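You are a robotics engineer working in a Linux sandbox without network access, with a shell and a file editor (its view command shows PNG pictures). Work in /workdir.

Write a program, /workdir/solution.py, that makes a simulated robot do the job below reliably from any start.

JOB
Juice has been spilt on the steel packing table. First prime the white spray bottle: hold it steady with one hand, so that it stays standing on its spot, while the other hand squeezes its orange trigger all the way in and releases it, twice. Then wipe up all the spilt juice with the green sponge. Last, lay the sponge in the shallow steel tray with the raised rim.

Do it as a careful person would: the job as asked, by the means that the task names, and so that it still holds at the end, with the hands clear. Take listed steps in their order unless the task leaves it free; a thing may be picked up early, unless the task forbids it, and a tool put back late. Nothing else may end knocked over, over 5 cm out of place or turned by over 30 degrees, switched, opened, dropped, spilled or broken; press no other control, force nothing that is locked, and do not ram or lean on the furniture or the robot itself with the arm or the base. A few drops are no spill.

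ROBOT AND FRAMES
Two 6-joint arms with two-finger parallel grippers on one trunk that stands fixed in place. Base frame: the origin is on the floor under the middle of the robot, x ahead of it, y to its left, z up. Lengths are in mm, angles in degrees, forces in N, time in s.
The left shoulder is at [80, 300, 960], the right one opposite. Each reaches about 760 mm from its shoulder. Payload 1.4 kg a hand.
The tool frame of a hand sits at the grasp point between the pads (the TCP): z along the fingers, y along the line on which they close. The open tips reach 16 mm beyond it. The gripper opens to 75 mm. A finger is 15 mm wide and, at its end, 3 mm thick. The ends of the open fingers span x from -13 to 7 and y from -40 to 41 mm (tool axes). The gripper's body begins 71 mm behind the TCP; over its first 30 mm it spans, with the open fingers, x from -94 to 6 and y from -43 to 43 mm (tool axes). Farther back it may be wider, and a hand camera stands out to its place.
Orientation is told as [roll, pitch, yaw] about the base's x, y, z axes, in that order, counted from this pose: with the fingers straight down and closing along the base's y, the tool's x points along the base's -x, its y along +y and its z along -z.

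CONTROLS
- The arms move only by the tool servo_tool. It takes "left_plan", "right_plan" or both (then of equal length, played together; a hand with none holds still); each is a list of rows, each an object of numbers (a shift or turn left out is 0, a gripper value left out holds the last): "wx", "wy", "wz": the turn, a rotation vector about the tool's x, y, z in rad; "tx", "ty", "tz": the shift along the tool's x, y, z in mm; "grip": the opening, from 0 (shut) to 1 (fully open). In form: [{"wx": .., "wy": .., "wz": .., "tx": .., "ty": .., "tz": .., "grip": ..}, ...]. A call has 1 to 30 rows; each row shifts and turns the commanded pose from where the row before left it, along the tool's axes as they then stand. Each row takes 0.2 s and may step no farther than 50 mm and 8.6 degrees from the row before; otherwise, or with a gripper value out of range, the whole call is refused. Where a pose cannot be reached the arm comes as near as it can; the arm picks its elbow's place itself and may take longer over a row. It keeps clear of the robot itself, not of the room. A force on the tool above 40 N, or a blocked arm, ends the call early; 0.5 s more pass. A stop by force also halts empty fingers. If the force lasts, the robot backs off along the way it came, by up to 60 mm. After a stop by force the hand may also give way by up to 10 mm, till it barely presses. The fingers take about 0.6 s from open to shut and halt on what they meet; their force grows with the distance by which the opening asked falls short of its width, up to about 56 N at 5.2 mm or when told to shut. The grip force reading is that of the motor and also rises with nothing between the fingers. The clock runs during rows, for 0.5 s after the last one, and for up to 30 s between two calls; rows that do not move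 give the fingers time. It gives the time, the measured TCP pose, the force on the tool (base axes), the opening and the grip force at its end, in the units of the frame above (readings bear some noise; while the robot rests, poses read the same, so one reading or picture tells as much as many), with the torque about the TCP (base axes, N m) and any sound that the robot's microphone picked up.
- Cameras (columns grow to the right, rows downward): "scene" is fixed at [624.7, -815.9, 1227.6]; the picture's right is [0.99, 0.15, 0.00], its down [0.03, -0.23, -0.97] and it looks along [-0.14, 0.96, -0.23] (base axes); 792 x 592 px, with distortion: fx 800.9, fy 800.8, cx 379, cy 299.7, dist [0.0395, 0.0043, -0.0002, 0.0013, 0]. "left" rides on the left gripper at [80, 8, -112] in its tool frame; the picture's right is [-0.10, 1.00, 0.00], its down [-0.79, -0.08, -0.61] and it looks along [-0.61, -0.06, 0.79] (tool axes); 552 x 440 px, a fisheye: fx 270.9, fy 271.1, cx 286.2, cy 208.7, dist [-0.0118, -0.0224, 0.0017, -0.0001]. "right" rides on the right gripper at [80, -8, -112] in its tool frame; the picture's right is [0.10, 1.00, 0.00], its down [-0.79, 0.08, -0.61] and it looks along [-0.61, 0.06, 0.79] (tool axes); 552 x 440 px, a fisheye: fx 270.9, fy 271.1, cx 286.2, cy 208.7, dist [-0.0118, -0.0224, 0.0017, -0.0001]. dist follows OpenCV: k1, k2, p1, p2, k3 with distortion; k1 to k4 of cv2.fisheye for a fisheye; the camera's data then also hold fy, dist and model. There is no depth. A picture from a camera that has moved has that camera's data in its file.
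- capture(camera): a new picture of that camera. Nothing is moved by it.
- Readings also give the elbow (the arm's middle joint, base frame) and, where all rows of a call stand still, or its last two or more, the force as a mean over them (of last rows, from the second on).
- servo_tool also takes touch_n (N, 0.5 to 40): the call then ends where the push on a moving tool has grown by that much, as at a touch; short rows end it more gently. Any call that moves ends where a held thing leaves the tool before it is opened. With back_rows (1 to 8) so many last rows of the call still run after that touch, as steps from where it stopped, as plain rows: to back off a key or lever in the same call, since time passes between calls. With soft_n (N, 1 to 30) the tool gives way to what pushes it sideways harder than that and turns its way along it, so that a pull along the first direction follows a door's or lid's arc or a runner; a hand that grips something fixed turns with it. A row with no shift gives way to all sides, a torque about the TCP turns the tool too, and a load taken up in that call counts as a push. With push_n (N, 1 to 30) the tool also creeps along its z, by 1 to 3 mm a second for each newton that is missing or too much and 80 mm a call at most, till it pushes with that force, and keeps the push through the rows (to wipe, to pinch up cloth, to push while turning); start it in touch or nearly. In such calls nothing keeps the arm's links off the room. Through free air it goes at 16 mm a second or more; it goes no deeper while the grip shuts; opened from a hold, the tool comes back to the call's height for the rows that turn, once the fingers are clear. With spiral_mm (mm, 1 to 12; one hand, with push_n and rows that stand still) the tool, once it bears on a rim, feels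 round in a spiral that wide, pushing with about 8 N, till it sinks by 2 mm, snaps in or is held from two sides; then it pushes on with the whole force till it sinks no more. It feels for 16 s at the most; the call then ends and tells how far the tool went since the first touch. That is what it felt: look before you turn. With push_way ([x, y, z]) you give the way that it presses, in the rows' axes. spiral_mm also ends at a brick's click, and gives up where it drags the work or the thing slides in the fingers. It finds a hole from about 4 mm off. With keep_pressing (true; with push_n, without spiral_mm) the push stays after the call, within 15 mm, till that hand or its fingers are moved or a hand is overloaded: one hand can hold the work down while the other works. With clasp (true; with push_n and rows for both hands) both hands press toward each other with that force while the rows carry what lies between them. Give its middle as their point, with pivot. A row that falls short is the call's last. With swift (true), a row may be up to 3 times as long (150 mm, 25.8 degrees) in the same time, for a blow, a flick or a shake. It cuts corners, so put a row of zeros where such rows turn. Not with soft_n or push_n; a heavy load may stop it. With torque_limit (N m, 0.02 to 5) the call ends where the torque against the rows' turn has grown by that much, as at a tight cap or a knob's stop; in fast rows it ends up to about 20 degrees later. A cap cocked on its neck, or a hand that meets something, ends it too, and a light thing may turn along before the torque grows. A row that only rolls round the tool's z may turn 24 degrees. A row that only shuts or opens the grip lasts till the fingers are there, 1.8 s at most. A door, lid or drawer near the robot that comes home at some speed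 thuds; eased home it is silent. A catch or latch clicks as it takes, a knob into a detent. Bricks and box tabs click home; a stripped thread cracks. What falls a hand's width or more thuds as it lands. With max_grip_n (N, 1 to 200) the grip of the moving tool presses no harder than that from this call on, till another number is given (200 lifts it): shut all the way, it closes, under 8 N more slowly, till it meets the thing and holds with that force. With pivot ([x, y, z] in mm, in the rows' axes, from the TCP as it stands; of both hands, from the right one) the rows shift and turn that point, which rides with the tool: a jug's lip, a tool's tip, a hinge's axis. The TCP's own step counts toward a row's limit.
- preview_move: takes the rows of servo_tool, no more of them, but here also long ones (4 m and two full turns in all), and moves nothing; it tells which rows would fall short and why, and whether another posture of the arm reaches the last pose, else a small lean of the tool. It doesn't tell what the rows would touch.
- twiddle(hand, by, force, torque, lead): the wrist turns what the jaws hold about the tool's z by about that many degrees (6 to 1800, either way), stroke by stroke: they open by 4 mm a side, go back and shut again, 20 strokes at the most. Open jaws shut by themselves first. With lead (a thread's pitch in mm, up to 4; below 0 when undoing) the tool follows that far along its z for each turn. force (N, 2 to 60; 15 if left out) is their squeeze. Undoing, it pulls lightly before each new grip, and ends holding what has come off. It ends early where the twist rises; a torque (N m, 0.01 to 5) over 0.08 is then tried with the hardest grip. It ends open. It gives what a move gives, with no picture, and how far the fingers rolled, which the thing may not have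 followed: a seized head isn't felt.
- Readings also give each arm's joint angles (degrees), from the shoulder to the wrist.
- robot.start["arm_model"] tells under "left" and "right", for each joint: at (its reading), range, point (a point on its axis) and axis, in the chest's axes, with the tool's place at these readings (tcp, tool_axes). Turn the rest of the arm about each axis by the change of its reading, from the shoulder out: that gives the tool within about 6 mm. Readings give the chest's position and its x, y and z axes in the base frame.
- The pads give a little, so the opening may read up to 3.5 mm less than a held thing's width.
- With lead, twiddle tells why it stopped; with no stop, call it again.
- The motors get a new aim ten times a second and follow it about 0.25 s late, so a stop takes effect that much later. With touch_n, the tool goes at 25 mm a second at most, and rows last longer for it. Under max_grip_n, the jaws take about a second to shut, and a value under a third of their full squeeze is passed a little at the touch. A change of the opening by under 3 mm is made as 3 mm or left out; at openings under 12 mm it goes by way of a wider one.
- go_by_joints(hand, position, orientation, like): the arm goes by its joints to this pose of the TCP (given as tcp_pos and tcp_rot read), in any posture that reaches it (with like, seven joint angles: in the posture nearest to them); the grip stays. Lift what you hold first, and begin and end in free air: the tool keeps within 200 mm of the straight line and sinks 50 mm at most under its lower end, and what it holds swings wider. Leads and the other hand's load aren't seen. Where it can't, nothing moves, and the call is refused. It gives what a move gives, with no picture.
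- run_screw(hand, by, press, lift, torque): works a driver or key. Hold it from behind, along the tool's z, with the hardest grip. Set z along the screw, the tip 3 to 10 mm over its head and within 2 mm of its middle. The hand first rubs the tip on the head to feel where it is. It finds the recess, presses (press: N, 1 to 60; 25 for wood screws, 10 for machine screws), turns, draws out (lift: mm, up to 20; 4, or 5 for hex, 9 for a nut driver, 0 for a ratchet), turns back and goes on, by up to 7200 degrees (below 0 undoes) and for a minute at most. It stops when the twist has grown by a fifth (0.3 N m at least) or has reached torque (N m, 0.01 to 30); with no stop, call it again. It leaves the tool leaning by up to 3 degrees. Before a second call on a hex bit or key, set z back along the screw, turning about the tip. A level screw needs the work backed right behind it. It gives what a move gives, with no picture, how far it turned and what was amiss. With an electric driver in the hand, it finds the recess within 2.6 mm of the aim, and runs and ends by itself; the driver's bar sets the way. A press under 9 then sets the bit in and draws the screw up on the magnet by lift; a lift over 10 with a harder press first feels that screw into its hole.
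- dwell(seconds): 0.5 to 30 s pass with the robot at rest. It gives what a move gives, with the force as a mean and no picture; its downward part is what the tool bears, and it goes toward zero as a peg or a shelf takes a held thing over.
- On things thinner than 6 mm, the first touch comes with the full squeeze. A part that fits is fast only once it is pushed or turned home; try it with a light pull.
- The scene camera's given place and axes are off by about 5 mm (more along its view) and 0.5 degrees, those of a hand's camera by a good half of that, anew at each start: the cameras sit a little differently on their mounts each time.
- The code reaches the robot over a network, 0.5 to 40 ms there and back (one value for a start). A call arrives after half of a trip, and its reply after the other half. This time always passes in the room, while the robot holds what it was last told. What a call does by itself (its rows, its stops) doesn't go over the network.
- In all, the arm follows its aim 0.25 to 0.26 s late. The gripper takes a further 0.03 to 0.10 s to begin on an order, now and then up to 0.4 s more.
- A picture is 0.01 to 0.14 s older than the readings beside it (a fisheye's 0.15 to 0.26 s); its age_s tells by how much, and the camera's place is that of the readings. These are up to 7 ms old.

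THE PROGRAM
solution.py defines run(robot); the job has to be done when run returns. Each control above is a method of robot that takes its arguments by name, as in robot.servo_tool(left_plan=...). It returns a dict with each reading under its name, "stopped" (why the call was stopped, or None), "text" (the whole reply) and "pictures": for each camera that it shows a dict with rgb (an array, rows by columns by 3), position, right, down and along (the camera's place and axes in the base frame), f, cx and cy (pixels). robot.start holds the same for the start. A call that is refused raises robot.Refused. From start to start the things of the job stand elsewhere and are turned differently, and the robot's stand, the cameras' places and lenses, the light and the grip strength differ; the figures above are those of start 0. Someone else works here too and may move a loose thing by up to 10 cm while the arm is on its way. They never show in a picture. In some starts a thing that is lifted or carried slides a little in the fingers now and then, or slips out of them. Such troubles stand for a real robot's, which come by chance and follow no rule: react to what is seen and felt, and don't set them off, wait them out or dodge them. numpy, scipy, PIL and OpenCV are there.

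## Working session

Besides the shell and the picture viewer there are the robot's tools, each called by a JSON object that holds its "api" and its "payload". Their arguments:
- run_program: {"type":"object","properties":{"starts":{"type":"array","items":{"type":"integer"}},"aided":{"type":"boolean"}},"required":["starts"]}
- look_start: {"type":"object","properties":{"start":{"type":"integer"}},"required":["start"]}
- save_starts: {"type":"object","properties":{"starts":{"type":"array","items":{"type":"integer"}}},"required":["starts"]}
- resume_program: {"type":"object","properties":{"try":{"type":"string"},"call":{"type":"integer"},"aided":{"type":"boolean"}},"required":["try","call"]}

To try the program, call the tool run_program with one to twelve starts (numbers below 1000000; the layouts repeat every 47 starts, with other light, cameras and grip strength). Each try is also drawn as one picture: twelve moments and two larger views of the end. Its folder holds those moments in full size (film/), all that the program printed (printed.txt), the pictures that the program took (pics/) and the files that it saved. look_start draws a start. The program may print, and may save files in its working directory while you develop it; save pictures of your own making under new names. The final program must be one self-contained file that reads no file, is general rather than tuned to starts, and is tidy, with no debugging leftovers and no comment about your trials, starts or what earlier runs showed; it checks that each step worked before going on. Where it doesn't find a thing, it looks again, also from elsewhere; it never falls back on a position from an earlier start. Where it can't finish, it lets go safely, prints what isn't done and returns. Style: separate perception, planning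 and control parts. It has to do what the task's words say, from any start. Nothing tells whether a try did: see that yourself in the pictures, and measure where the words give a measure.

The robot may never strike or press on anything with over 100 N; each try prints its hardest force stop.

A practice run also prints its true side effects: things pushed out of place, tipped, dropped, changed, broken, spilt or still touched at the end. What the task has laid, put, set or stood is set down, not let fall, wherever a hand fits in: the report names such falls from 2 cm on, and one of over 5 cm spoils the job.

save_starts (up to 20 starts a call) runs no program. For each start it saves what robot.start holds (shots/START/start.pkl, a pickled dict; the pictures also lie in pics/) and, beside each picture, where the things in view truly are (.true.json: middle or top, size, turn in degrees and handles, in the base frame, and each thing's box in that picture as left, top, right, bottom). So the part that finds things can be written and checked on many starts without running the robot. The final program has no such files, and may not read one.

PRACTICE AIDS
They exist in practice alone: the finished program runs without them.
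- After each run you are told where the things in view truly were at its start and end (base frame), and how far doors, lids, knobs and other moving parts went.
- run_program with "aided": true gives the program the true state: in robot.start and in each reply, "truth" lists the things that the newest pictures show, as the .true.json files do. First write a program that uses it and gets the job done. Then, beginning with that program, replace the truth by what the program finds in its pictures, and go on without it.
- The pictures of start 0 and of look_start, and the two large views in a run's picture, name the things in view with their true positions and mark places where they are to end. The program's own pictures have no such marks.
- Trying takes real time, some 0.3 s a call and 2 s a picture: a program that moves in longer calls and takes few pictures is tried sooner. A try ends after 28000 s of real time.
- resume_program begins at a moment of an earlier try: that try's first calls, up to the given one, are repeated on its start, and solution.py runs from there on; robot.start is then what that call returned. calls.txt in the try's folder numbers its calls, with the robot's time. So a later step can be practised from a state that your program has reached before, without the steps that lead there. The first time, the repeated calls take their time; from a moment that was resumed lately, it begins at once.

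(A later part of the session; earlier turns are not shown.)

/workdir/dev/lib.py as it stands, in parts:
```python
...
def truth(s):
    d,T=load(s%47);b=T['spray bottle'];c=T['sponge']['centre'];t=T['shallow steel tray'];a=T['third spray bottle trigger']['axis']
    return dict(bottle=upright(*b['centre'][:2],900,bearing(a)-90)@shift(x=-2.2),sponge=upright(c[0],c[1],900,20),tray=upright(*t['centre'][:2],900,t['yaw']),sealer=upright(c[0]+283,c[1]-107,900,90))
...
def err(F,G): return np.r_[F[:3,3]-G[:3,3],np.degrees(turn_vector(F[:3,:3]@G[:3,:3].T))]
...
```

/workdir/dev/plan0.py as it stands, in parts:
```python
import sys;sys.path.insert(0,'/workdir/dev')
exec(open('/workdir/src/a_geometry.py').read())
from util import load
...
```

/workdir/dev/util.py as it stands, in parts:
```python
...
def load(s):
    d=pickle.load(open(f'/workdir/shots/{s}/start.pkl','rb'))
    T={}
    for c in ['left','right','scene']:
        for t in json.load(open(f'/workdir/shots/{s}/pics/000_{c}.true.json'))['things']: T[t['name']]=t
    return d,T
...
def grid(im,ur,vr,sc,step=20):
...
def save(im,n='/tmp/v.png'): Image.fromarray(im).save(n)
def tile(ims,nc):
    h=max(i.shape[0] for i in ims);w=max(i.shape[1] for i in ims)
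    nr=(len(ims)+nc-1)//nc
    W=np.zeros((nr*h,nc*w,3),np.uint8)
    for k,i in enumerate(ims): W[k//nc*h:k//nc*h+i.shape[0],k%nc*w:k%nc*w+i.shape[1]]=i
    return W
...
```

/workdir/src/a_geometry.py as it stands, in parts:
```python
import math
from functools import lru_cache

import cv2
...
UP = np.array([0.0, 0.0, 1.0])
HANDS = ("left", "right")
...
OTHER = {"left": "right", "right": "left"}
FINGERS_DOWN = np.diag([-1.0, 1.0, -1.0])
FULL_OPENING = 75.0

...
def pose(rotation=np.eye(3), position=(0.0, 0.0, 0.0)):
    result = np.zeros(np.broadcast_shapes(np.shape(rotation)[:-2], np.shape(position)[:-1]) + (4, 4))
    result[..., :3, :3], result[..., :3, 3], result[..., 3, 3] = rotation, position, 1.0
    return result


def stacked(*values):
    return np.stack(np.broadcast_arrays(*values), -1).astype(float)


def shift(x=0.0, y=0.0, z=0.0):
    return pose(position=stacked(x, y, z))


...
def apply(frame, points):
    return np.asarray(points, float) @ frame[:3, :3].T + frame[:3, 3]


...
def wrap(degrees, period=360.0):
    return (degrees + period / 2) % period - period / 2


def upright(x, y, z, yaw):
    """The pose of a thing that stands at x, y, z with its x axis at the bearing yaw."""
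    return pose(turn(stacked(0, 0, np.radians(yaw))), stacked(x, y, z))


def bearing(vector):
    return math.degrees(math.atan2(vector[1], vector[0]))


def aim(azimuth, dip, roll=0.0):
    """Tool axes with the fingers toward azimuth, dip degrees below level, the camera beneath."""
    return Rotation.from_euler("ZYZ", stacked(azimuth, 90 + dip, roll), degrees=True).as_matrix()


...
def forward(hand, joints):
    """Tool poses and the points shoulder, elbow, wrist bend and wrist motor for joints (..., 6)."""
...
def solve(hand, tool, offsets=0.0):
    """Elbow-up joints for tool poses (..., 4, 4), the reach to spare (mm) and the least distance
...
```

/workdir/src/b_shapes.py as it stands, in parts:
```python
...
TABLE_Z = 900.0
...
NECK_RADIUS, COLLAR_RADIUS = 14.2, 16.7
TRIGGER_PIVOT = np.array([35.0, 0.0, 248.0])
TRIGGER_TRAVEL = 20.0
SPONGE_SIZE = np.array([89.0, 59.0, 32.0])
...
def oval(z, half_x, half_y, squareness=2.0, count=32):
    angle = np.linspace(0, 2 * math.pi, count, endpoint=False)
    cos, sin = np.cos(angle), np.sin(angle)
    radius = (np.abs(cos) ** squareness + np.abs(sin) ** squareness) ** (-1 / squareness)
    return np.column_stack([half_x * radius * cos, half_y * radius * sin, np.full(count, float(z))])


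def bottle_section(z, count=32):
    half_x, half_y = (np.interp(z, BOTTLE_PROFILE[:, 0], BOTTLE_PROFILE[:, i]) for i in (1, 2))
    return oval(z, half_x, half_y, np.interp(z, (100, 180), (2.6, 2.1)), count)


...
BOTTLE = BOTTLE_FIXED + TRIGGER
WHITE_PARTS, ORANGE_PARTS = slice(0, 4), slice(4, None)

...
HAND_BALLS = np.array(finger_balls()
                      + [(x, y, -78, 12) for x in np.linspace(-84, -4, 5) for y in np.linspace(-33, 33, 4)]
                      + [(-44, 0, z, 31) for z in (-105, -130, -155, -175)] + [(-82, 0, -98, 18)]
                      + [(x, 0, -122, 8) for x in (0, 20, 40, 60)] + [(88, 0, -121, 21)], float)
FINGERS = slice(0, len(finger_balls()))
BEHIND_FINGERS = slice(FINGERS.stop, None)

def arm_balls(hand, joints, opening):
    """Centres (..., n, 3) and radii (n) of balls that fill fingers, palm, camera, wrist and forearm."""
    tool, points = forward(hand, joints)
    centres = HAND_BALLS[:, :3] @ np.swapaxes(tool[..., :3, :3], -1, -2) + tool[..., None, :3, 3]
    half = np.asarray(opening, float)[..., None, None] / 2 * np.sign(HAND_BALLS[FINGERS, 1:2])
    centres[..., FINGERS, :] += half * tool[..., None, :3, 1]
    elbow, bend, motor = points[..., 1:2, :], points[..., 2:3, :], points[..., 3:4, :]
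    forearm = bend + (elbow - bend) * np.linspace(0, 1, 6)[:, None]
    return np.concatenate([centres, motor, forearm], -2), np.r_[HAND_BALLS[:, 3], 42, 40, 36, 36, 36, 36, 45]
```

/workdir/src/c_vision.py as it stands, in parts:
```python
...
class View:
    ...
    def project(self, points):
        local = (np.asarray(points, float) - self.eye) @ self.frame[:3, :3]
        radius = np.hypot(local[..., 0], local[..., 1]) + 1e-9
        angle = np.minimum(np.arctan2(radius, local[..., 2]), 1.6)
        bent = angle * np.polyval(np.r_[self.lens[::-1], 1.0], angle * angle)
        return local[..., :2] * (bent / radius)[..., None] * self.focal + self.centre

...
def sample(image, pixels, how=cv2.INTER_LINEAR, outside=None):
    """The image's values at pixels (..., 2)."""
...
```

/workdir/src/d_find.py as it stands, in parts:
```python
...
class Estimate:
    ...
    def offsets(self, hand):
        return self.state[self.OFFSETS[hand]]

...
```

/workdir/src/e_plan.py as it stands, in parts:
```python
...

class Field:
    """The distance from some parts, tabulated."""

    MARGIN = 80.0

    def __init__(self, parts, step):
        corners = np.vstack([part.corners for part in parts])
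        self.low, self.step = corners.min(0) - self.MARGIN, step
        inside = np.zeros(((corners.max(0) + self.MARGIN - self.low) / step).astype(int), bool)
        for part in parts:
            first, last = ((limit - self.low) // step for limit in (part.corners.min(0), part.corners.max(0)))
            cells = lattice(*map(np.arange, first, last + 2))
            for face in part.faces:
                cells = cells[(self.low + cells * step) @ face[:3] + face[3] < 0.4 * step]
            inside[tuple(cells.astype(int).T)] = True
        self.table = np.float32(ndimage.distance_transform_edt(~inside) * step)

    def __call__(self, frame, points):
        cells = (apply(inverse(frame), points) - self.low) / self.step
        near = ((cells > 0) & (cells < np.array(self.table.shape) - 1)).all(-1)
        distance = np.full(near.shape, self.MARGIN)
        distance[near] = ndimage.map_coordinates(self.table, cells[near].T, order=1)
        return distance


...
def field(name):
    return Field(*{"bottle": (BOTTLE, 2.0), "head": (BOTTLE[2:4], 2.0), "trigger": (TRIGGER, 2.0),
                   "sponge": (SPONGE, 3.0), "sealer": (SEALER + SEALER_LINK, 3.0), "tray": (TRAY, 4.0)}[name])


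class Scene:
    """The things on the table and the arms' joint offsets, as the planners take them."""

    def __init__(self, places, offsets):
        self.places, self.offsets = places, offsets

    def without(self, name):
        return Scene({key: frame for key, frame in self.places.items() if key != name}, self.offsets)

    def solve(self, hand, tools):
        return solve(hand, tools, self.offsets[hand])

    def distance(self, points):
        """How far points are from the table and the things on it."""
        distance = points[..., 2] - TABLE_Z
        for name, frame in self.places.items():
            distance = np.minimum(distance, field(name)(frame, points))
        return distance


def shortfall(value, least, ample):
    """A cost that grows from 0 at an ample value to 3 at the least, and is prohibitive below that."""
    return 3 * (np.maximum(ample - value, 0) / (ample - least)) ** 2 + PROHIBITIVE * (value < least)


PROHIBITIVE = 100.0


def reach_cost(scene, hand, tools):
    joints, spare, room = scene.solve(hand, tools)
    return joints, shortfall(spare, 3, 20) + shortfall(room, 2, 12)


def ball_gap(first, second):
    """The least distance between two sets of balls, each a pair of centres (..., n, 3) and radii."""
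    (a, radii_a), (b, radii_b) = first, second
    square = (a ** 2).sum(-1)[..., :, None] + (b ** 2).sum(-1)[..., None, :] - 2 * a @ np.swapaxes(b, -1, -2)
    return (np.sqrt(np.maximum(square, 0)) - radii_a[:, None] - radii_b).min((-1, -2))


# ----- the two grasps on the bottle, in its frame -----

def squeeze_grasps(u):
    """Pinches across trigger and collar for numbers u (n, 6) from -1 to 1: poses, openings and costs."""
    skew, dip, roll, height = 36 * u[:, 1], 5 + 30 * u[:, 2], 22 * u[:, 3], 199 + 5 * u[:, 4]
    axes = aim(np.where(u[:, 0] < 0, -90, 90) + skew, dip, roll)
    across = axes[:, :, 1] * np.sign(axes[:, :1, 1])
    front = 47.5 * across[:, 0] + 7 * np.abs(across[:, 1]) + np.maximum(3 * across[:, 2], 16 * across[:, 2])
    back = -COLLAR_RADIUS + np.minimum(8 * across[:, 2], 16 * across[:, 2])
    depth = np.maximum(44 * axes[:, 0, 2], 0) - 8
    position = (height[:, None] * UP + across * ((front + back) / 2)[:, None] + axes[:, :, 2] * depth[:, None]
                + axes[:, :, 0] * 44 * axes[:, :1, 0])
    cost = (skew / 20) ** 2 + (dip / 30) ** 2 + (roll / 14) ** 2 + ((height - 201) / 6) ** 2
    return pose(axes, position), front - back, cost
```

{"api": "run_program", "payload": {"starts": [0], "aided": true}}

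```text
start 0: the program ran to its end; ended at 33 s after 16 calls; force stops 0; side effects: none; picture: runs/006_start0/film.png
truly, at the start (base frame, mm): spray bottle middle [696.0, 127.0, 1035.0], turned -60.0 degrees; third spray bottle trigger middle [678.0, 159.0, 1125.0], turned to -0.0 degrees (shut 0.0, open 20.0); sponge middle [480.0, 180.0, 915.0]; shallow steel tray middle [595.0, -175.0, 911.0], turned 1.0 degrees; label scale print button middle [605.0, -438.0, 919.0], slid to -0.0 (shut 0.0, open 3.0); label scale tare button middle [605.0, -472.0, 919.0], slid to -0.0 (shut 0.0, open 3.0); label scale middle [715.0, -380.0, 909.0], turned -90.0 degrees; rye loaf middle [548.0, -650.0, 937.0], turned 20.0 degrees; label scale pan middle [739.0, -380.0, 929.0], slid to 0.2 (shut 0.0, open 9.0)
truly, at the end (base frame, mm): spray bottle middle [696.0, 127.0, 1035.0], turned -60.0 degrees; third spray bottle trigger middle [678.0, 159.0, 1125.0], turned to -0.0 degrees (shut 0.0, open 20.0); sponge middle [480.0, 180.0, 915.0]; shallow steel tray middle [595.0, -175.0, 911.0], turned 1.0 degrees; label scale pan middle [739.0, -380.0, 929.0], slid to 0.2 (shut 0.0, open 9.0); label scale middle [715.0, -380.0, 909.0], turned -90.0 degrees; label printer middle [950.0, -380.0, 970.0], turned -90.0 degrees
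truly, parts that move: third spray bottle trigger turns from 0 (shut) to 20 (open) degrees: -0 at the start, -0 to -0 on the way, -0 at the end; label scale print button slides from 0 (shut) to 3 (open) mm: -0 at the start, -0 to -0 on the way, -0 at the end; label scale tare button slides from 0 (shut) to 3 (open) mm: -0 at the start, -0 to -0 on the way, -0 at the end; label scale pan slides from 0 (shut) to 9 (open) mm: 0.2 at the start, 0.2 to 0.2 on the way, 0.2 at the end; bag sealer bar turns from 0 (shut) to 22 (open) degrees: 22 at the start, 22 to 22 on the way, 22 at the end
hed as far as the arm can: row 10 (row 10: the arm is stretched; short by 18.0 mm and 2.0 degrees)
right_tcp_pos: [415.7, -120.3, 1313.2]
right_tcp_rot: [18.7, -85.8, 14.6]
right_ft_force: [-1.3, 0.0, -0.6]
right_wrist_torque: [0.0, 0.17, -0.07]
right_width: 75.1
right_finger_force: 0.1
right_joint angles: [22.1, -12.0, 0.0, 77.7, 28.3, 78.8, 0.6]
right_elbow: [28.1, -312.9, 1217.8]
left joints allow a turn about the tool's z of: [120.0, -110.0]
right joints allow a turn about the tool's z of: [110.0, -110.0]
chest position: [-0.0, 0.1, 959.8]
chest axes: [[1.0, 0.0, 0.0], [0.0, 1.0, 0.0], [0.0, 0.0, 1.0]]
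[(1, 68), (2, 64), (3, 60), (4, 57), (5, 53), (6, 49), (7, 45), (8, 41), (9, 37), (10, 34), (11, 31), (12, 27), (13, 24), (14, 20), (15, 18), (16, 14), (17, 11), (18, 7), (19, 4), (20, 2), (21, -3), (22, -5), (23, -7), (24, -10), (25, -9), (26, -10), (27, -13), (28, -14), (29, -12)]
every row is in reach
[(1, 80), (2, 77), (3, 74), (4, 71), (5, 68), (6, 67), (7, 65), (8, 64), (9, 63), (10, 61), (11, 60), (12, 58), (13, 57), (14, 55), (15, 54), (16, 53), (17, 51), (18, 50), (19, 49), (20, 48), (21, 47), (22, 47), (23, 47), (24, 47), (25, 48), (26, 46), (27, 45), (28, 45), (29, 44)]
every row is in reach
[(1, 97), (2, 92), (3, 88), (4, 84), (5, 80), (6, 76), (7, 72), (8, 69), (9, 66), (10, 63), (11, 60), (12, 58), (13, 56), (14, 55), (15, 54), (16, 53), (17, 51), (18, 49), (19, 48), (20, 47), (21, 45), (22, 44), (23, 43), (24, 41), (25, 39), (26, 36), (27, 32), (28, 29), (29, 26)]
every row is in reach
[(1, 126), (2, 120), (3, 114), (4, 109), (5, 103), (6, 98), (7, 92), (8, 87), (9, 81), (10, 76), (11, 71), (12, 66), (13, 61), (14, 56), (15, 51), (16, 46), (17, 42), (18, 37), (19, 32), (20, 28), (21, 25), (22, 22), (23, 19), (24, 17), (25, 14), (26, 11), (27, 9), (28, 6), (29, 3)]
right hand would fall short: row 25, 27, 29 (row 25: the arm is stretched; short by 5.0 mm and 0.0 degrees; no clear posture reaches the last pose from here; it does with the tool turned by [27.0, -13.0, -1.0] degrees about the base axes)
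[(1, -3.1), (2, -4.0), (3, -5.0), (4, -5.9), (5, -6.9), (6, -7.8), (7, -8.8), (8, -9.7), (9, -10.7), (10, -11.7), (11, -12.6), (12, -13.6), (13, -14.5), (14, -15.5), (15, -16.4), (16, -17.4), (17, -18.3), (18, -19.3), (19, -20.2), (20, -21.2), (21, -22.2), (22, -23.1), (23, -24.1), (24, -25.0), (25, -26.0), (26, -26.9), (27, -27.9), (28, -28.8), (29, -29.8)]
every row is in reach ['stopped', 'text', 'every row is in reach', 'truth', 'pictures']
```

```bash
cd /workdir; grep -v -E "ft_force|torque|width|finger_force|elbow|chest|allow" runs/006_start0/printed.txt | cut -c1-330 | head -30; cat runs/006_start0/calls.txt | cut -c1-200
```

```text
time_s: 7.5
left_tcp_pos: [493.9, 66.4, 1357.4]
left_tcp_rot: [-18.2, -85.9, -1.3]
left_joint angles: [32.4, 26.6, 0.0, 15.8, 51.7, 102.8, 2.2]
left hand out of reach, approached as far as the arm can: row 10 (row 10: the arm is stretched; short by 18.0 mm and 2.0 degrees)
right_tcp_pos: [415.7, -120.3, 1313.2]
right_tcp_rot: [18.7, -85.8, 14.6]
right_joint angles: [22.1, -12.0, 0.0, 77.7, 28.3, 78.8, 0.6]
[(1, 68), (2, 64), (3, 60), (4, 57), (5, 53), (6, 49), (7, 45), (8, 41), (9, 37), (10, 34), (11, 31), (12, 27), (13, 24), (14, 20), (15, 18), (16, 14), (17, 11), (18, 7), (19, 4), (20, 2), (21, -3), (22, -5), (23, -7), (24, -10), (25, -9), (26, -10), (27, -13), (28, -14), (29, -12)]
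every row is in reach
[(1, 80), (2, 77), (3, 74), (4, 71), (5, 68), (6, 67), (7, 65), (8, 64), (9, 63), (10, 61), (11, 60), (12, 58), (13, 57), (14, 55), (15, 54), (16, 53), (17, 51), (18, 50), (19, 49), (20, 48), (21, 47), (22, 47), (23, 47), (24, 47), (25, 48), (26, 46), (27, 45), (28, 45), (29, 44)]
every row is in reach
[(1, 97), (2, 92), (3, 88), (4, 84), (5, 80), (6, 76), (7, 72), (8, 69), (9, 66), (10, 63), (11, 60), (12, 58), (13, 56), (14, 55), (15, 54), (16, 53), (17, 51), (18, 49), (19, 48), (20, 47), (21, 45), (22, 44), (23, 43), (24, 41), (25, 39), (26, 36), (27, 32), (28, 29), (29, 26)]
every row is in reach
[(1, 126), (2, 120), (3, 114), (4, 109), (5, 103), (6, 98), (7, 92), (8, 87), (9, 81), (10, 76), (11, 71), (12, 66), (13, 61), (14, 56), (15, 51), (16, 46), (17, 42), (18, 37), (19, 32), (20, 28), (21, 25), (22, 22), (23, 19), (24, 17), (25, 14), (26, 11), (27, 9), (28, 6), (29, 3)]
right hand would fall short: row 25, 27, 29 (row 25: the arm is stretched; short by 5.0 mm and 0.0 degrees; no clear posture reaches the last pose from here; it does with the tool turned by [27.0, -13.0, -1.0] degrees about the base axes)
[(1, -3.1), (2, -4.0), (3, -5.0), (4, -5.9), (5, -6.9), (6, -7.8), (7, -8.8), (8, -9.7), (9, -10.7), (10, -11.7), (11, -12.6), (12, -13.6), (13, -14.5), (14, -15.5), (15, -16.4), (16, -17.4), (17, -18.3), (18, -19.3), (19, -20.2), (20, -21.2), (21, -22.2), (22, -23.1), (23, -24.1), (24, -25.0), (25, -26.0), (26, -26.9), (27, -27
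every row is in reach ['stopped', 'text', 'every row is in reach', 'truth', 'pictures']
1 2.0 s servo_tool
2 4.9 s servo_tool
3 7.5 s servo_tool
4 7.5 s preview_move
5 10.8 s servo_tool
6 13.9 s servo_tool
7 14.0 s preview_move
8 17.1 s servo_tool
9 20.2 s servo_tool
10 20.2 s preview_move
11 23.4 s servo_tool
12 26.8 s servo_tool
13 26.8 s preview_move
14 30.1 s servo_tool
15 33.0 s servo_tool
16 33.1 s preview_move
```

```bash
cd /workdir/dev; python3 - <<'E'
from lib import *
for s in range(47):
    G=truth(s);B=G['bottle'];d=np.hypot(B[0,3]-60,B[1,3]+300)
    if d>790: print(s,round(d),B[:2,3],'yaw',round(bearing(B[:3,0])),'rel sealer',(B-G['sealer'])[:2,3],'dl',round(np.hypot(B[0,3]-60,B[1,3]-300)),'sponge',G['sponge'][:2,3])
ims=[]
for s,i,v,G in pickle.load(open('/tmp/views.pkl','rb')):
    if i==0 and s in(1,12,26):
        x,y=np.meshgrid(np.arange(-400,150,1),np.arange(320,-250,-1));im=sample(v.rgb,v.project(G['sealer'][:3,3]+np.dstack([x,y,x*0])),cv2.INTER_CUBIC)
        c=(G['bottle']-G['sealer'])[:2,3];P=(apply(G['bottle'],bottle_section(8))-G['sealer'][:3,3])[:,:2]*[1,-1]+[400,320];cv2.polylines(im,[P.astype(np.int32)],True,(255,0,0))
        ims.append(grid(im,(-400,150),(-250,320),1,50))
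save(tile(ims,3))
E
```

```text
1 917 [818.8 215.7] yaw 8 rel sealer [ 55.8 192.7] dl 763 sponge [480. 130.]
12 818 [705.  203.9] yaw -23 rel sealer [ 42.  180.9] dl 652 sponge [380. 130.]
15 906 [822.2 189.4] yaw -169 rel sealer [ 59.2 166.4] dl 770 sponge [480. 130.]
22 915 [816.9 214.2] yaw 21 rel sealer [ 53.9 191.2] dl 762 sponge [480. 130.]
24 795 [696.7 176.2] yaw 54 rel sealer [-66.3 153.2] dl 649 sponge [480. 130.]
26 835 [752.5 166.9] yaw 76 rel sealer [-60.5 143.9] dl 705 sponge [530. 130.]
30 804 [748.6 114.1] yaw -107 rel sealer [-64.4  41.1] dl 713 sponge [530. 180.]
33 816 [726.6 171.5] yaw -136 rel sealer [-86.4 148.5] dl 679 sponge [530. 130.]
39 924 [790.8 265.4] yaw -10 rel sealer [ 27.8 192.4] dl 732 sponge [480. 180.]
41 862 [714. 261.] yaw 153 rel sealer [-49. 188.] dl 655 sponge [480. 180.]
42 899 [818.8 183. ] yaw -1 rel sealer [ 55.8 160. ] dl 768 sponge [480. 130.]
```

View /tmp/v.png

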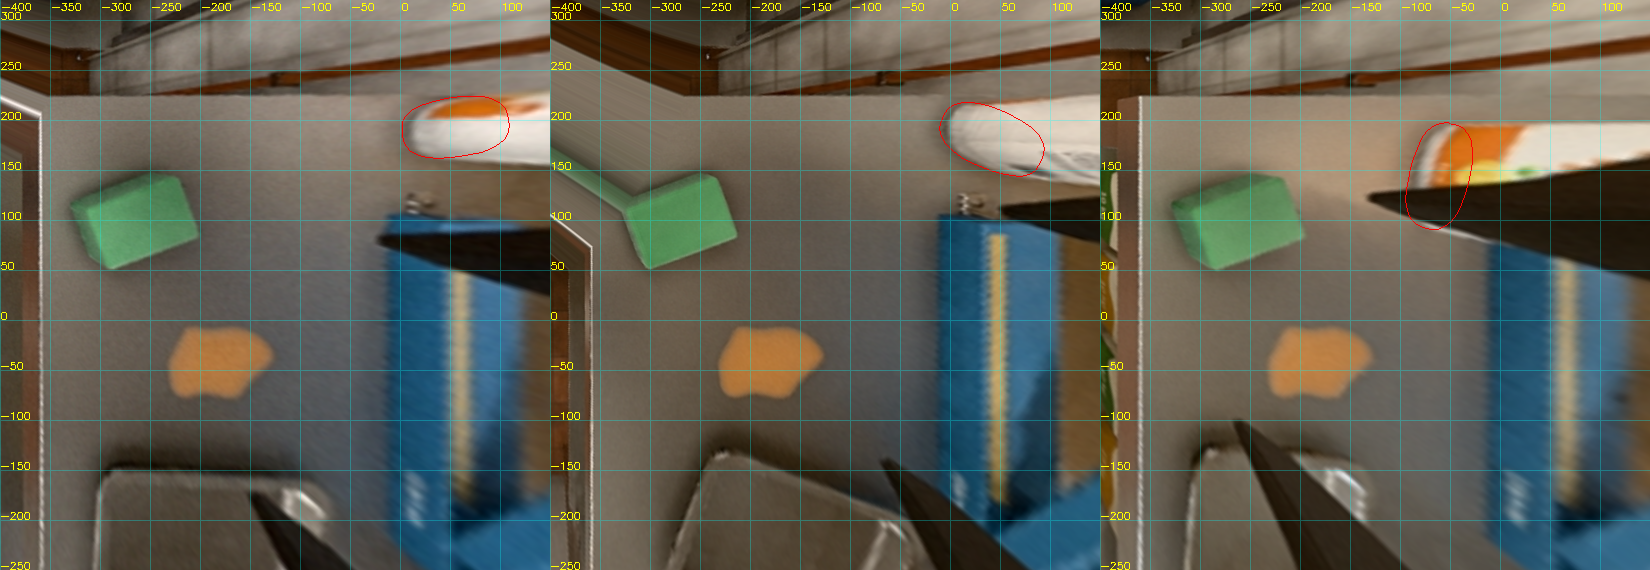

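```bash
cd /workdir; python3 - <<'E'
s=open('/workdir/src/b_shapes.py').read()
a=s.index('def arm_balls(')
s=s[:a]+'''def hand_balls(tool, opening):
    """Centres (..., n, 3) and radii (n) of balls that fill fingers, palm and camera."""
    centres = apply(tool, HAND_BALLS[:, :3])
    half = np.asarray(opening, float)[..., None, None] / 2 * np.sign(HAND_BALLS[FINGERS, 1:2])
    centres[..., FINGERS, :] += half * tool[..., None, :3, 1]
    return centres, HAND_BALLS[:, 3]


def arm_balls(hand, joints, opening):
    """The hand's balls, and those of the wrist and the forearm."""
    tool, points = forward(hand, joints)
    centres, radii = hand_balls(tool, opening)
    elbow, bend, motor = points[..., 1:2, :], points[..., 2:3, :], points[..., 3:4, :]
    forearm = bend + (elbow - bend) * np.linspace(0, 1, 6)[:, None]
    return np.concatenate([centres, motor, forearm], -2), np.r_[radii, 42, 40, 36, 36, 36, 36, 45]
'''
open('/workdir/src/b_shapes.py','w').write(s)
s=open('/workdir/src/a_geometry.py').read()
s=s.replace('''    return np.asarray(points, float) @ frame[:3, :3].T + frame[:3, 3]''','''    """The points moved by a pose, or by each of several poses."""
    position = frame[:3, 3] if frame.ndim == 2 else frame[..., None, :3, 3]
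    return np.asarray(points, float) @ np.swapaxes(frame[..., :3, :3], -1, -2) + position''')
open('/workdir/src/a_geometry.py','w').write(s)
s=open('/workdir/src/e_plan.py').read()
a=s.index('class Scene:')
s=s[:a]+'''def shortfall(value, least, ample):
    """A cost that grows from 0 at an ample value to 3 at the least, and is prohibitive below that."""
    lack = np.maximum(ample - value, 0) / (ample - least)
    return np.where(lack <= 1, 3 * lack ** 2, PROHIBITIVE + 10 * lack)


def ball_gap(first, second):
    """The least distance between two sets of balls, each a pair of centres (..., n, 3) and radii."""
    (a, radii_a), (b, radii_b) = first, second
    a, b = (np.broadcast_to(c, np.broadcast_shapes(a.shape[:-2], b.shape[:-2], (1,)) + c.shape[-2:]) for c in (a, b))
    return np.array([(cdist(*pair) - radii_a[:, None] - radii_b).min() for pair in zip(a, b)])


def clear_of(name, balls, which=slice(None)):
    """How far some of the balls, given in a thing's frame, stay from it."""
    return (field(name)(pose(), balls[0][..., which, :]) - balls[1][which]).min(-1)


class Scene:
    """The things on the table and the arms' joint offsets, as the planners take them."""

    def __init__(self, places, offsets, spill):
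        self.places, self.offsets, self.spill = places, offsets, spill

    def without(self, name):
        return Scene({key: frame for key, frame in self.places.items() if key != name}, self.offsets, self.spill)

    def reach(self, hand, tools):
        """Joints for the poses, and a cost of their nearness to the arm's limits."""
        joints, spare, room = solve(hand, tools, self.offsets[hand])
        return joints, shortfall(spare, 3, 20) + shortfall(room, 2, 12)

    def clearance(self, balls, table=True):
        """How far sets of balls stay from the things, and from the table."""
        centres, radii = balls
        distance = centres[..., 2] - TABLE_Z if table else np.full(centres.shape[:-1], Field.MARGIN)
        for name, frame in self.places.items():
            distance = np.minimum(distance, field(name)(frame, centres))
        return (distance - radii).min(-1)


def evolve(cost, population, random, generations=10):
    """The cheapest row of numbers from -1 to 1 that an evolution of the population finds, and its cost."""
    costs = cost(population)
    for spread in np.geomspace(0.25, 0.03, generations):
        best = np.argsort(costs)[:30]
        young = np.repeat(population[best], 8, 0)
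        young = np.clip(young + random.normal(0, spread, young.shape) * (random.random(young.shape) < 0.5), -1, 1)
        population, costs = np.vstack([population[best], young]), np.r_[costs[best], cost(young)]
    return population[costs.argmin()], costs.min()


# ----- the two grasps on the bottle, in its frame -----

Grasps = namedtuple("Grasps", "tool width cost")


def squeeze_grasps(u):
    """Pinches across trigger and collar, for numbers u (n, 5) from -1 to 1."""
    skew, dip, roll, height = 36 * u[:, 1], 5 + 30 * u[:, 2], 22 * u[:, 3], 199 + 5 * u[:, 4]
    axes = aim(np.where(u[:, 0] < 0, -90, 90) + skew, dip, roll)
    down, across, ahead = axes[:, :, 0], axes[:, :, 1] * np.sign(axes[:, :1, 1]), axes[:, :, 2]
    front = 47 * across[:, 0] + 7 * np.abs(across[:, 1]) + np.maximum(3 * across[:, 2], 12 * across[:, 2])
    back = -COLLAR_RADIUS + np.minimum(8 * across[:, 2], 16 * across[:, 2])
    position = (height[:, None] * UP + across * (front + back)[:, None] / 2 + down * 44 * down[:, :1]
                + ahead * (np.maximum(44 * ahead[:, :1], 0) - 8))
    cost = (skew / 20) ** 2 + (dip / 30) ** 2 + (roll / 14) ** 2 + ((height - 201) / 6) ** 2
    return Grasps(pose(axes, position), front - back, cost)


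def hold_grasps(u):
    """Grasps on the body, shoulder or head, for numbers u (n, 4) from -1 to 1."""
    azimuth, dip, on_head = 200 * u[:, 0], 15 + 45 * u[:, 1], u[:, 2] > 0.4
    height = np.where(on_head, 255.0, 40 + 100 * (u[:, 2] + 1))
    levels = np.arange(40, 185, 5)
    sections = np.array([bottle_section(z, 96) for z in levels] + [oval(0, 38, 12.4, 12, 96) + (7, 0, 0)])
    rim = sections[np.searchsorted(levels, height)] @ (1, 1j, 0) * np.exp(-1j * np.radians(azimuth))[:, None]
    nearest = rim.real.min(1)
    tips = nearest + 14 + (u[:, 3] + 1) / 2 * -nearest
    rows, slip, contacts = np.arange(len(u)), 0, []
    for side in (-1, 1):
        index = np.where(rim.real < tips[:, None] - 3, side * rim.imag, -np.inf).argmax(1)
        contacts.append((rim[rows, index], rim[rows, (index + 1) % 96] - rim[rows, index - 1]))
    (first, _), (second, _) = contacts
    skew = np.degrees(np.abs(np.angle((second - first) / 1j)))
    for contact, tangent in contacts:
        slant = np.degrees(np.abs(np.arcsin(np.cos(np.angle(tangent / (second - first))))))
        slip = np.maximum(slip, slant * (contact.real > tips - 8))
    skew = np.where(on_head, np.maximum(skew, 2 * np.abs(wrap(azimuth, 180))), skew)
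    middle = (tips + 0.5j * (first + second).imag) * np.exp(1j * np.radians(azimuth))
    cost = (shortfall(-skew, -16, 0) + shortfall(-slip, -22, -4) + 1.0 * on_head + (dip / 60) ** 2
            + shortfall(tips - nearest, 10, 30))
    return Grasps(pose(aim(azimuth, dip), stacked(middle.real, middle.imag, height - dip / 8)) @ shift(z=-FINGER_TIP),
                  (second - first).imag, cost)


class Priming:
    """A plan for priming: which hand holds the bottle and how, how the other one squeezes, and where the
    bottle stands meanwhile. It leaves its spot only if a leeway (mm) is given."""

    HOLD, SQUEEZE, STAND = slice(0, 4), slice(4, 9), slice(9, 12)
    STANDOFF = 85.0

    def __init__(self, scene, holder, leeway, like=None):
        self.scene, self.spot = scene.without("bottle"), scene.places["bottle"]
        self.holder, self.squeezer, self.leeway = holder, OTHER[holder], leeway
        random = np.random.default_rng(0)
        population = self.first_guesses(random) if like is None else np.tile(like.numbers, (30, 1))
        self.numbers, self.cost = evolve(self.whole_cost, population, random)
        self.hold, self.squeeze = (Grasps(*(value[0] for value in grasps(self.numbers[None, own])))
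                                   for grasps, own in ((hold_grasps, self.HOLD), (squeeze_grasps, self.SQUEEZE)))
        self.stand = self.stands(self.numbers[None])[0]

    def first_guesses(self, random):
        halves = []
        for cost in (self.hold_cost, self.squeeze_cost):
            numbers = random.uniform(-1, 1, (30000, 12))
            for thorough, count in ((False, 900), (True, 150)):
                numbers = numbers[np.argsort(cost(numbers, thorough) + random.uniform(0, 15, len(numbers)))[:count]]
            halves.append(numbers[(150 * random.random(1200) ** 2).astype(int)])
        return np.hstack([halves[0][:, self.HOLD], halves[1][:, self.HOLD.stop:]])

    def stands(self, u):
        """Places for the bottle that lie no farther out than its spot."""
        back, inward, yaw = u[:, self.STAND].T
        side = -np.sign(self.spot[1, 3])
        return (shift(-self.leeway * (back + 1) / 2, side * self.leeway * (inward + 1) / 2) @ self.spot
                @ upright(0, 0, 0, min(self.leeway, 90) * yaw))

    def arm_cost(self, hand, tools, opening, backs):
        cost = 0
        for back in backs:
            joints, reach = self.scene.reach(hand, tools @ shift(z=-back))
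            cost = np.maximum(cost, reach + shortfall(self.scene.clearance(arm_balls(hand, joints, opening)), 8, 25))
        return cost

    def approach_cost(self, hand, stands, grasps, thorough):
        if not thorough:
            return grasps.cost + self.scene.reach(hand, stands @ grasps.tool)[1]
        sweep = [hand_balls(grasps.tool @ shift(z=-back), FULL_OPENING) for back in (0, 10, 25)]
        return (grasps.cost + self.arm_cost(hand, stands @ grasps.tool, FULL_OPENING, (0, 30, self.STANDOFF))
                + shortfall(np.min([clear_of("bottle", balls, FINGERS) for balls in sweep], 0), 3, 7)
                + shortfall(clear_of("bottle", sweep[0], BEHIND_FINGERS), 7, 16))

    def hold_cost(self, u, thorough=True):
        grasps = hold_grasps(u[:, self.HOLD])
        cost = self.approach_cost(self.holder, self.spot, grasps, thorough)
        if thorough:
            cost += shortfall(clear_of("trigger", hand_balls(grasps.tool, grasps.width), FINGERS), 4, 8)
        return cost

    def squeeze_cost(self, u, thorough=True):
        grasps, stands = squeeze_grasps(u[:, self.SQUEEZE]), self.stands(u)
        cost = self.approach_cost(self.squeezer, stands, grasps, thorough)
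        if thorough:
            squeezed = hand_balls(shift(x=-TRIGGER_STROKE / 2) @ grasps.tool, grasps.width - TRIGGER_STROKE)
            cost += shortfall(clear_of("head", squeezed, FINGERS), 3, 7)
        if self.leeway:
            cost += np.linalg.norm((stands - self.spot)[:, :3] @ np.diag([50, 0, 0, 1]), axis=(1, 2)) / 15
            if thorough:
                wet = cdist(stands[:, :2, 3], self.scene.spill[:, :2]).min(1, initial=math.inf)
                balls = apply(stands, BOTTLE_SKIN), 0
                cost += shortfall(self.scene.clearance(balls, table=False), 8, 20) + shortfall(wet, 60, 75)
        return cost

    def whole_cost(self, u):
        holds, squeezes, stands = hold_grasps(u[:, self.HOLD]), squeeze_grasps(u[:, self.SQUEEZE]), self.stands(u)
        cost = self.hold_cost(u) + self.squeeze_cost(u)
        if self.leeway:
            cost += self.arm_cost(self.holder, stands @ holds.tool, holds.width, (0,))
        holding = arm_balls(self.holder, solve(self.holder, stands @ holds.tool)[0], holds.width)
        gaps = [ball_gap(holding, arm_balls(self.squeezer, solve(self.squeezer, tools)[0], FULL_OPENING))
                for tools in (stands @ squeezes.tool @ shift(z=-back) for back in (0, 25, 60))]
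        return cost + 1.5 * shortfall(np.min(gaps, 0), 9, 25)
'''
s=s.replace('''class Field:''','''PROHIBITIVE = 100.0


class Field:''',1)
open('/workdir/src/e_plan.py','w').write(s)
s=open('/workdir/src/a_geometry.py').read()
s=s.replace("import math\n","import math\nfrom collections import namedtuple\n").replace("FULL_OPENING = 75.0","FULL_OPENING, FINGER_TIP = 75.0, 16.0")
open('/workdir/src/a_geometry.py','w').write(s)
s=open('/workdir/src/b_shapes.py').read()
s=s.replace("TRIGGER_TRAVEL = 20.0","TRIGGER_TRAVEL, TRIGGER_STROKE = 20.0, 12.0")
s=s.replace("WHITE_PARTS, ORANGE_PARTS =","BOTTLE_SKIN = np.vstack([bottle_section(z, 16) for z in range(5, 200, 15)] + [part.corners[::3] for part in BOTTLE[2:]])\nWHITE_PARTS, ORANGE_PARTS =")
open('/workdir/src/b_shapes.py','w').write(s)
E
cat > dev/t7.py <<'E'
from lib import *
import time,os
from multiprocessing import Pool
def desc(T): z=T[:3,2];return 'az%d dip%d roll%d p%s'%(bearing(z),-np.degrees(np.arcsin(z[2])),np.degrees(np.arcsin(T[2,1])),T[:3,3].round().astype(int))
def job(s):
    G=truth(s);sp=G['sealer'][:3,3]+[-185,-42,0]+oval(0,50,35);sc=Scene(G,{h:np.zeros(6) for h in HANDS},sp);t=time.time()
    for lee in (0,25,220):
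        p=min((Priming(sc,h,lee) for h in HANDS),key=lambda p:p.cost)
        if p.cost<100:break
    return '%d d%d yaw%d lee%d %.1f %s H[%s] S[%s] %s %.0fs'%(s,np.hypot(*(G['bottle'][:2,3]-[60,-300])),bearing(G['bottle'][:3,0]),lee,p.cost,p.holder[0],desc(p.hold.tool),desc(p.squeeze.tool),err(p.stand,p.spot)[[0,1,5]].round() if lee else '',time.time()-t)
if __name__=='__main__':
  for n in ('bottle','head','trigger','sponge','sealer','tray'):field(n)
  with Pool(2) as P:
    for o in P.imap(job,[int(a) for a in sys.argv[1:]] or range(47)):print(o,flush=True)
E
cd dev; OMP_NUM_THREADS=1 OPENBLAS_NUM_THREADS=1 python3 t7.py
```

```text
0 d765 yaw119 lee0 3.4 l H[az179 dip-2 roll0 p[ 36   0 255]] S[az-90 dip-18 roll0 p[ 15   8 198]]  5s
1 d917 yaw8 lee220 15.8 l H[az0 dip-16 roll0 p[-31   0 253]] S[az92 dip-15 roll-1 p[ 16  -7 197]] [-130.  -95.  -67.] 16s
2 d695 yaw-169 lee0 2.2 r H[az-106 dip-8 roll0 p[  3  11 156]] S[az96 dip9 roll-2 p[ 17  -6 202]]  5s
3 d735 yaw39 lee25 1.5 r H[az4 dip4 roll0 p[-22  -1 124]] S[az-92 dip1 roll0 p[ 16   7 201]] [-15.  -9.   9.] 10s
4 d693 yaw-68 lee0 0.6 l H[az-1 dip11 roll0 p[-32   0 105]] S[az93 dip-5 roll-2 p[ 16  -7 199]]  6s
5 d781 yaw-33 lee25 2.9 l H[az-2 dip9 roll0 p[-31   1 110]] S[az91 dip-14 roll0 p[ 15  -7 198]] [-14. -18. -17.] 9s
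6 d727 yaw7 lee0 4.8 r H[az63 dip-5 roll0 p[ -4  -8 150]] S[az-81 dip-6 roll2 p[ 16   4 197]]  6s
7 d685 yaw-1 lee0 3.1 l H[az0 dip14 roll0 p[-28   0 257]] S[az76 dip-19 roll-2 p[ 16  -1 196]]  6s
8 d761 yaw126 lee0 3.1 l H[az179 dip4 roll0 p[ 42   0 256]] S[az-89 dip-17 roll-3 p[ 15   8 198]]  5s
9 d768 yaw-171 lee0 13.0 r H[az-173 dip-11 roll0 p[ 47   1 253]] S[az111 dip-24 roll-2 p[ 18  -4 198]]  4s
10 d736 yaw34 lee0 0.2 r H[az0 dip6 roll0 p[-27   0 120]] S[az-91 dip-4 roll0 p[ 15   7 200]]  6s
11 d735 yaw-103 lee0 5.6 r H[az179 dip1 roll0 p[ 39   0 120]] S[az80 dip-5 roll-5 p[ 16  -3 196]]  5s
12 d818 yaw-22 lee220 8.1 l H[az0 dip1 roll0 p[-25   0 130]] S[az93 dip0 roll1 p[ 15  -7 201]] [-110.  -13.  -41.] 17s
13 d771 yaw95 lee0 14.4 r H[az-42 dip-13 roll0 p[-12  10 163]] S[az-115 dip8 roll-11 p[ 15   1 202]]  5s
14 d719 yaw-94 lee0 7.1 r H[az175 dip-16 roll0 p[ 47  -1 252]] S[az77 dip-12 roll-1 p[ 16  -1 195]]  5s
15 d905 yaw-169 lee220 15.5 l H[az178 dip-19 roll0 p[ 45   0 252]] S[az-87 dip-18 roll1 p[ 15   6 194]] [-135.  -65.  -61.] 17s
16 d688 yaw-19 lee0 1.7 l H[az0 dip16 roll0 p[-24   0 257]] S[az88 dip-9 roll0 p[ 15  -7 200]]  6s
17 d723 yaw107 lee0 4.9 l H[az-176 dip-13 roll0 p[ 46   1 253]] S[az-85 dip-19 roll-2 p[ 15   5 197]]  6s
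18 d699 yaw-70 lee0 0.5 l H[az0 dip12 roll0 p[-31   0 107]] S[az93 dip-2 roll0 p[ 16  -7 200]]  5s
19 d777 yaw-13 lee25 3.5 l H[az-4 dip9 roll0 p[-30   1 112]] S[az92 dip-15 roll-2 p[ 16  -7 197]] [-21. -22. -24.] 9s
20 d733 yaw-174 lee0 3.5 l H[az-179 dip31 roll0 p[ 37   0 259]] S[az-109 dip-18 roll0 p[ 17   4 201]]  4s
21 d755 yaw13 lee0 10.0 r H[az16 dip10 roll0 p[-29  -4 128]] S[az-77 dip-6 roll6 p[ 17   2 197]]  5s
22 d915 yaw21 lee220 19.7 l H[az-5 dip-19 roll0 p[-33   1 252]] S[az90 dip-17 roll2 p[ 15  -8 199]] [-133.  -81.  -82.] 15s
23 d718 yaw-18 lee0 0.8 l H[az-2 dip3 roll0 p[-29   1 125]] S[az89 dip-11 roll-2 p[ 16  -7 198]]  5s
24 d795 yaw53 lee0 7.4 r H[az-11 dip-2 roll0 p[-32   3 129]] S[az-89 dip-1 roll1 p[ 15   8 197]]  6s
25 d697 yaw120 lee0 2.2 l H[az-179 dip9 roll0 p[ 42   0 256]] S[az-89 dip-9 roll-1 p[ 15   8 202]]  6s
26 d835 yaw75 lee220 134.4 l H[az-77 dip3 roll0 p[ -2   7 143]] S[az70 dip-15 roll-3 p[ 18   2 192]] [-125.  -78.  -82.] 15s
27 d685 yaw178 lee0 2.2 l H[az-179 dip18 roll0 p[ 41   0 258]] S[az-91 dip-9 roll0 p[ 15   8 199]]  5s
28 d702 yaw18 lee0 3.2 r H[az65 dip-6 roll0 p[ -2  -5 151]] S[az-83 dip-5 roll1 p[ 15   5 198]]  5s
29 d666 yaw-51 lee0 0.2 l H[az0 dip4 roll0 p[-23   0 123]] S[az91 dip1 roll0 p[ 15  -8 201]]  4s
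30 d803 yaw-106 lee25 18.5 l H[az49 dip-15 roll0 p[ -6  -7 169]] S[az125 dip-18 roll20 p[ 19  -2 210]] [-24. -25.   9.] 8s
31 d741 yaw-53 lee0 0.4 l H[az0 dip1 roll0 p[-26   0 129]] S[az92 dip-9 roll0 p[ 15  -7 200]]  4s
32 d710 yaw-160 lee0 3.4 r H[az179 dip2 roll0 p[ 41   0 255]] S[az93 dip-6 roll-3 p[ 16  -7 194]]  4s
33 d816 yaw-135 lee220 9.9 l H[az101 dip-6 roll0 p[  2 -12 153]] S[az-105 dip-21 roll0 p[ 17   5 203]] [-76. -64. -44.] 12s
34 d782 yaw89 lee25 14.9 r H[az-49 dip-14 roll0 p[-10  11 169]] S[az-126 dip3 roll-12 p[ 14   0 207]] [-10.  -2.  -4.] 10s
35 d781 yaw81 lee220 122.9 r H[az-30 dip-6 roll0 p[-24   9 144]] S[az-120 dip1 roll0 p[ 16   0 199]] [-12. -14.   1.] 14s
36 d667 yaw-160 lee0 1.0 r H[az-111 dip-7 roll0 p[  4  10 159]] S[az88 dip-2 roll0 p[ 15  -7 201]]  5s
37 d684 yaw-120 lee0 1.5 r H[az179 dip5 roll0 p[ 36   0 256]] S[az88 dip-11 roll0 p[ 15  -7 200]]  4s
38 d748 yaw177 lee0 4.8 l H[az-179 dip26 roll0 p[ 40   0 259]] S[az-112 dip-23 roll-1 p[ 17   4 203]]  3s
39 d923 yaw-9 lee220 12.5 l H[az-1 dip12 roll0 p[-29   0 106]] S[az96 dip-17 roll1 p[ 16  -7 199]] [-119. -118.  -53.] 12s
40 d704 yaw-148 lee0 2.0 r H[az-179 dip3 roll0 p[ 40   0 256]] S[az91 dip-11 roll0 p[ 15  -8 198]]  3s
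41 d861 yaw153 lee220 9.3 l H[az-179 dip6 roll0 p[ 39   0 256]] S[az-88 dip-15 roll0 p[ 15   7 198]] [-71. -81. -26.] 11s
42 d899 yaw0 lee220 14.2 l H[az0 dip-21 roll0 p[-31   0 252]] S[az90 dip-18 roll1 p[ 15  -8 198]] [-124.  -71.  -65.] 13s
43 d717 yaw60 lee0 0.1 r H[az0 dip3 roll0 p[-23   0 127]] S[az-91 dip3 roll0 p[ 15   8 201]]  3s
44 d733 yaw-151 lee0 2.3 r H[az179 dip0 roll0 p[ 38   0 255]] S[az87 dip-8 roll0 p[ 15  -6 199]]  3s
45 d728 yaw-10 lee0 3.8 l H[az0 dip25 roll0 p[-26   0 259]] S[az73 dip-20 roll-3 p[ 17   1 196]]  3s
46 d698 yaw95 lee0 3.4 r H[az-12 dip5 roll0 p[-27   3 125]] S[az-104 dip9 roll-2 p[ 16   4 203]]  3s
```

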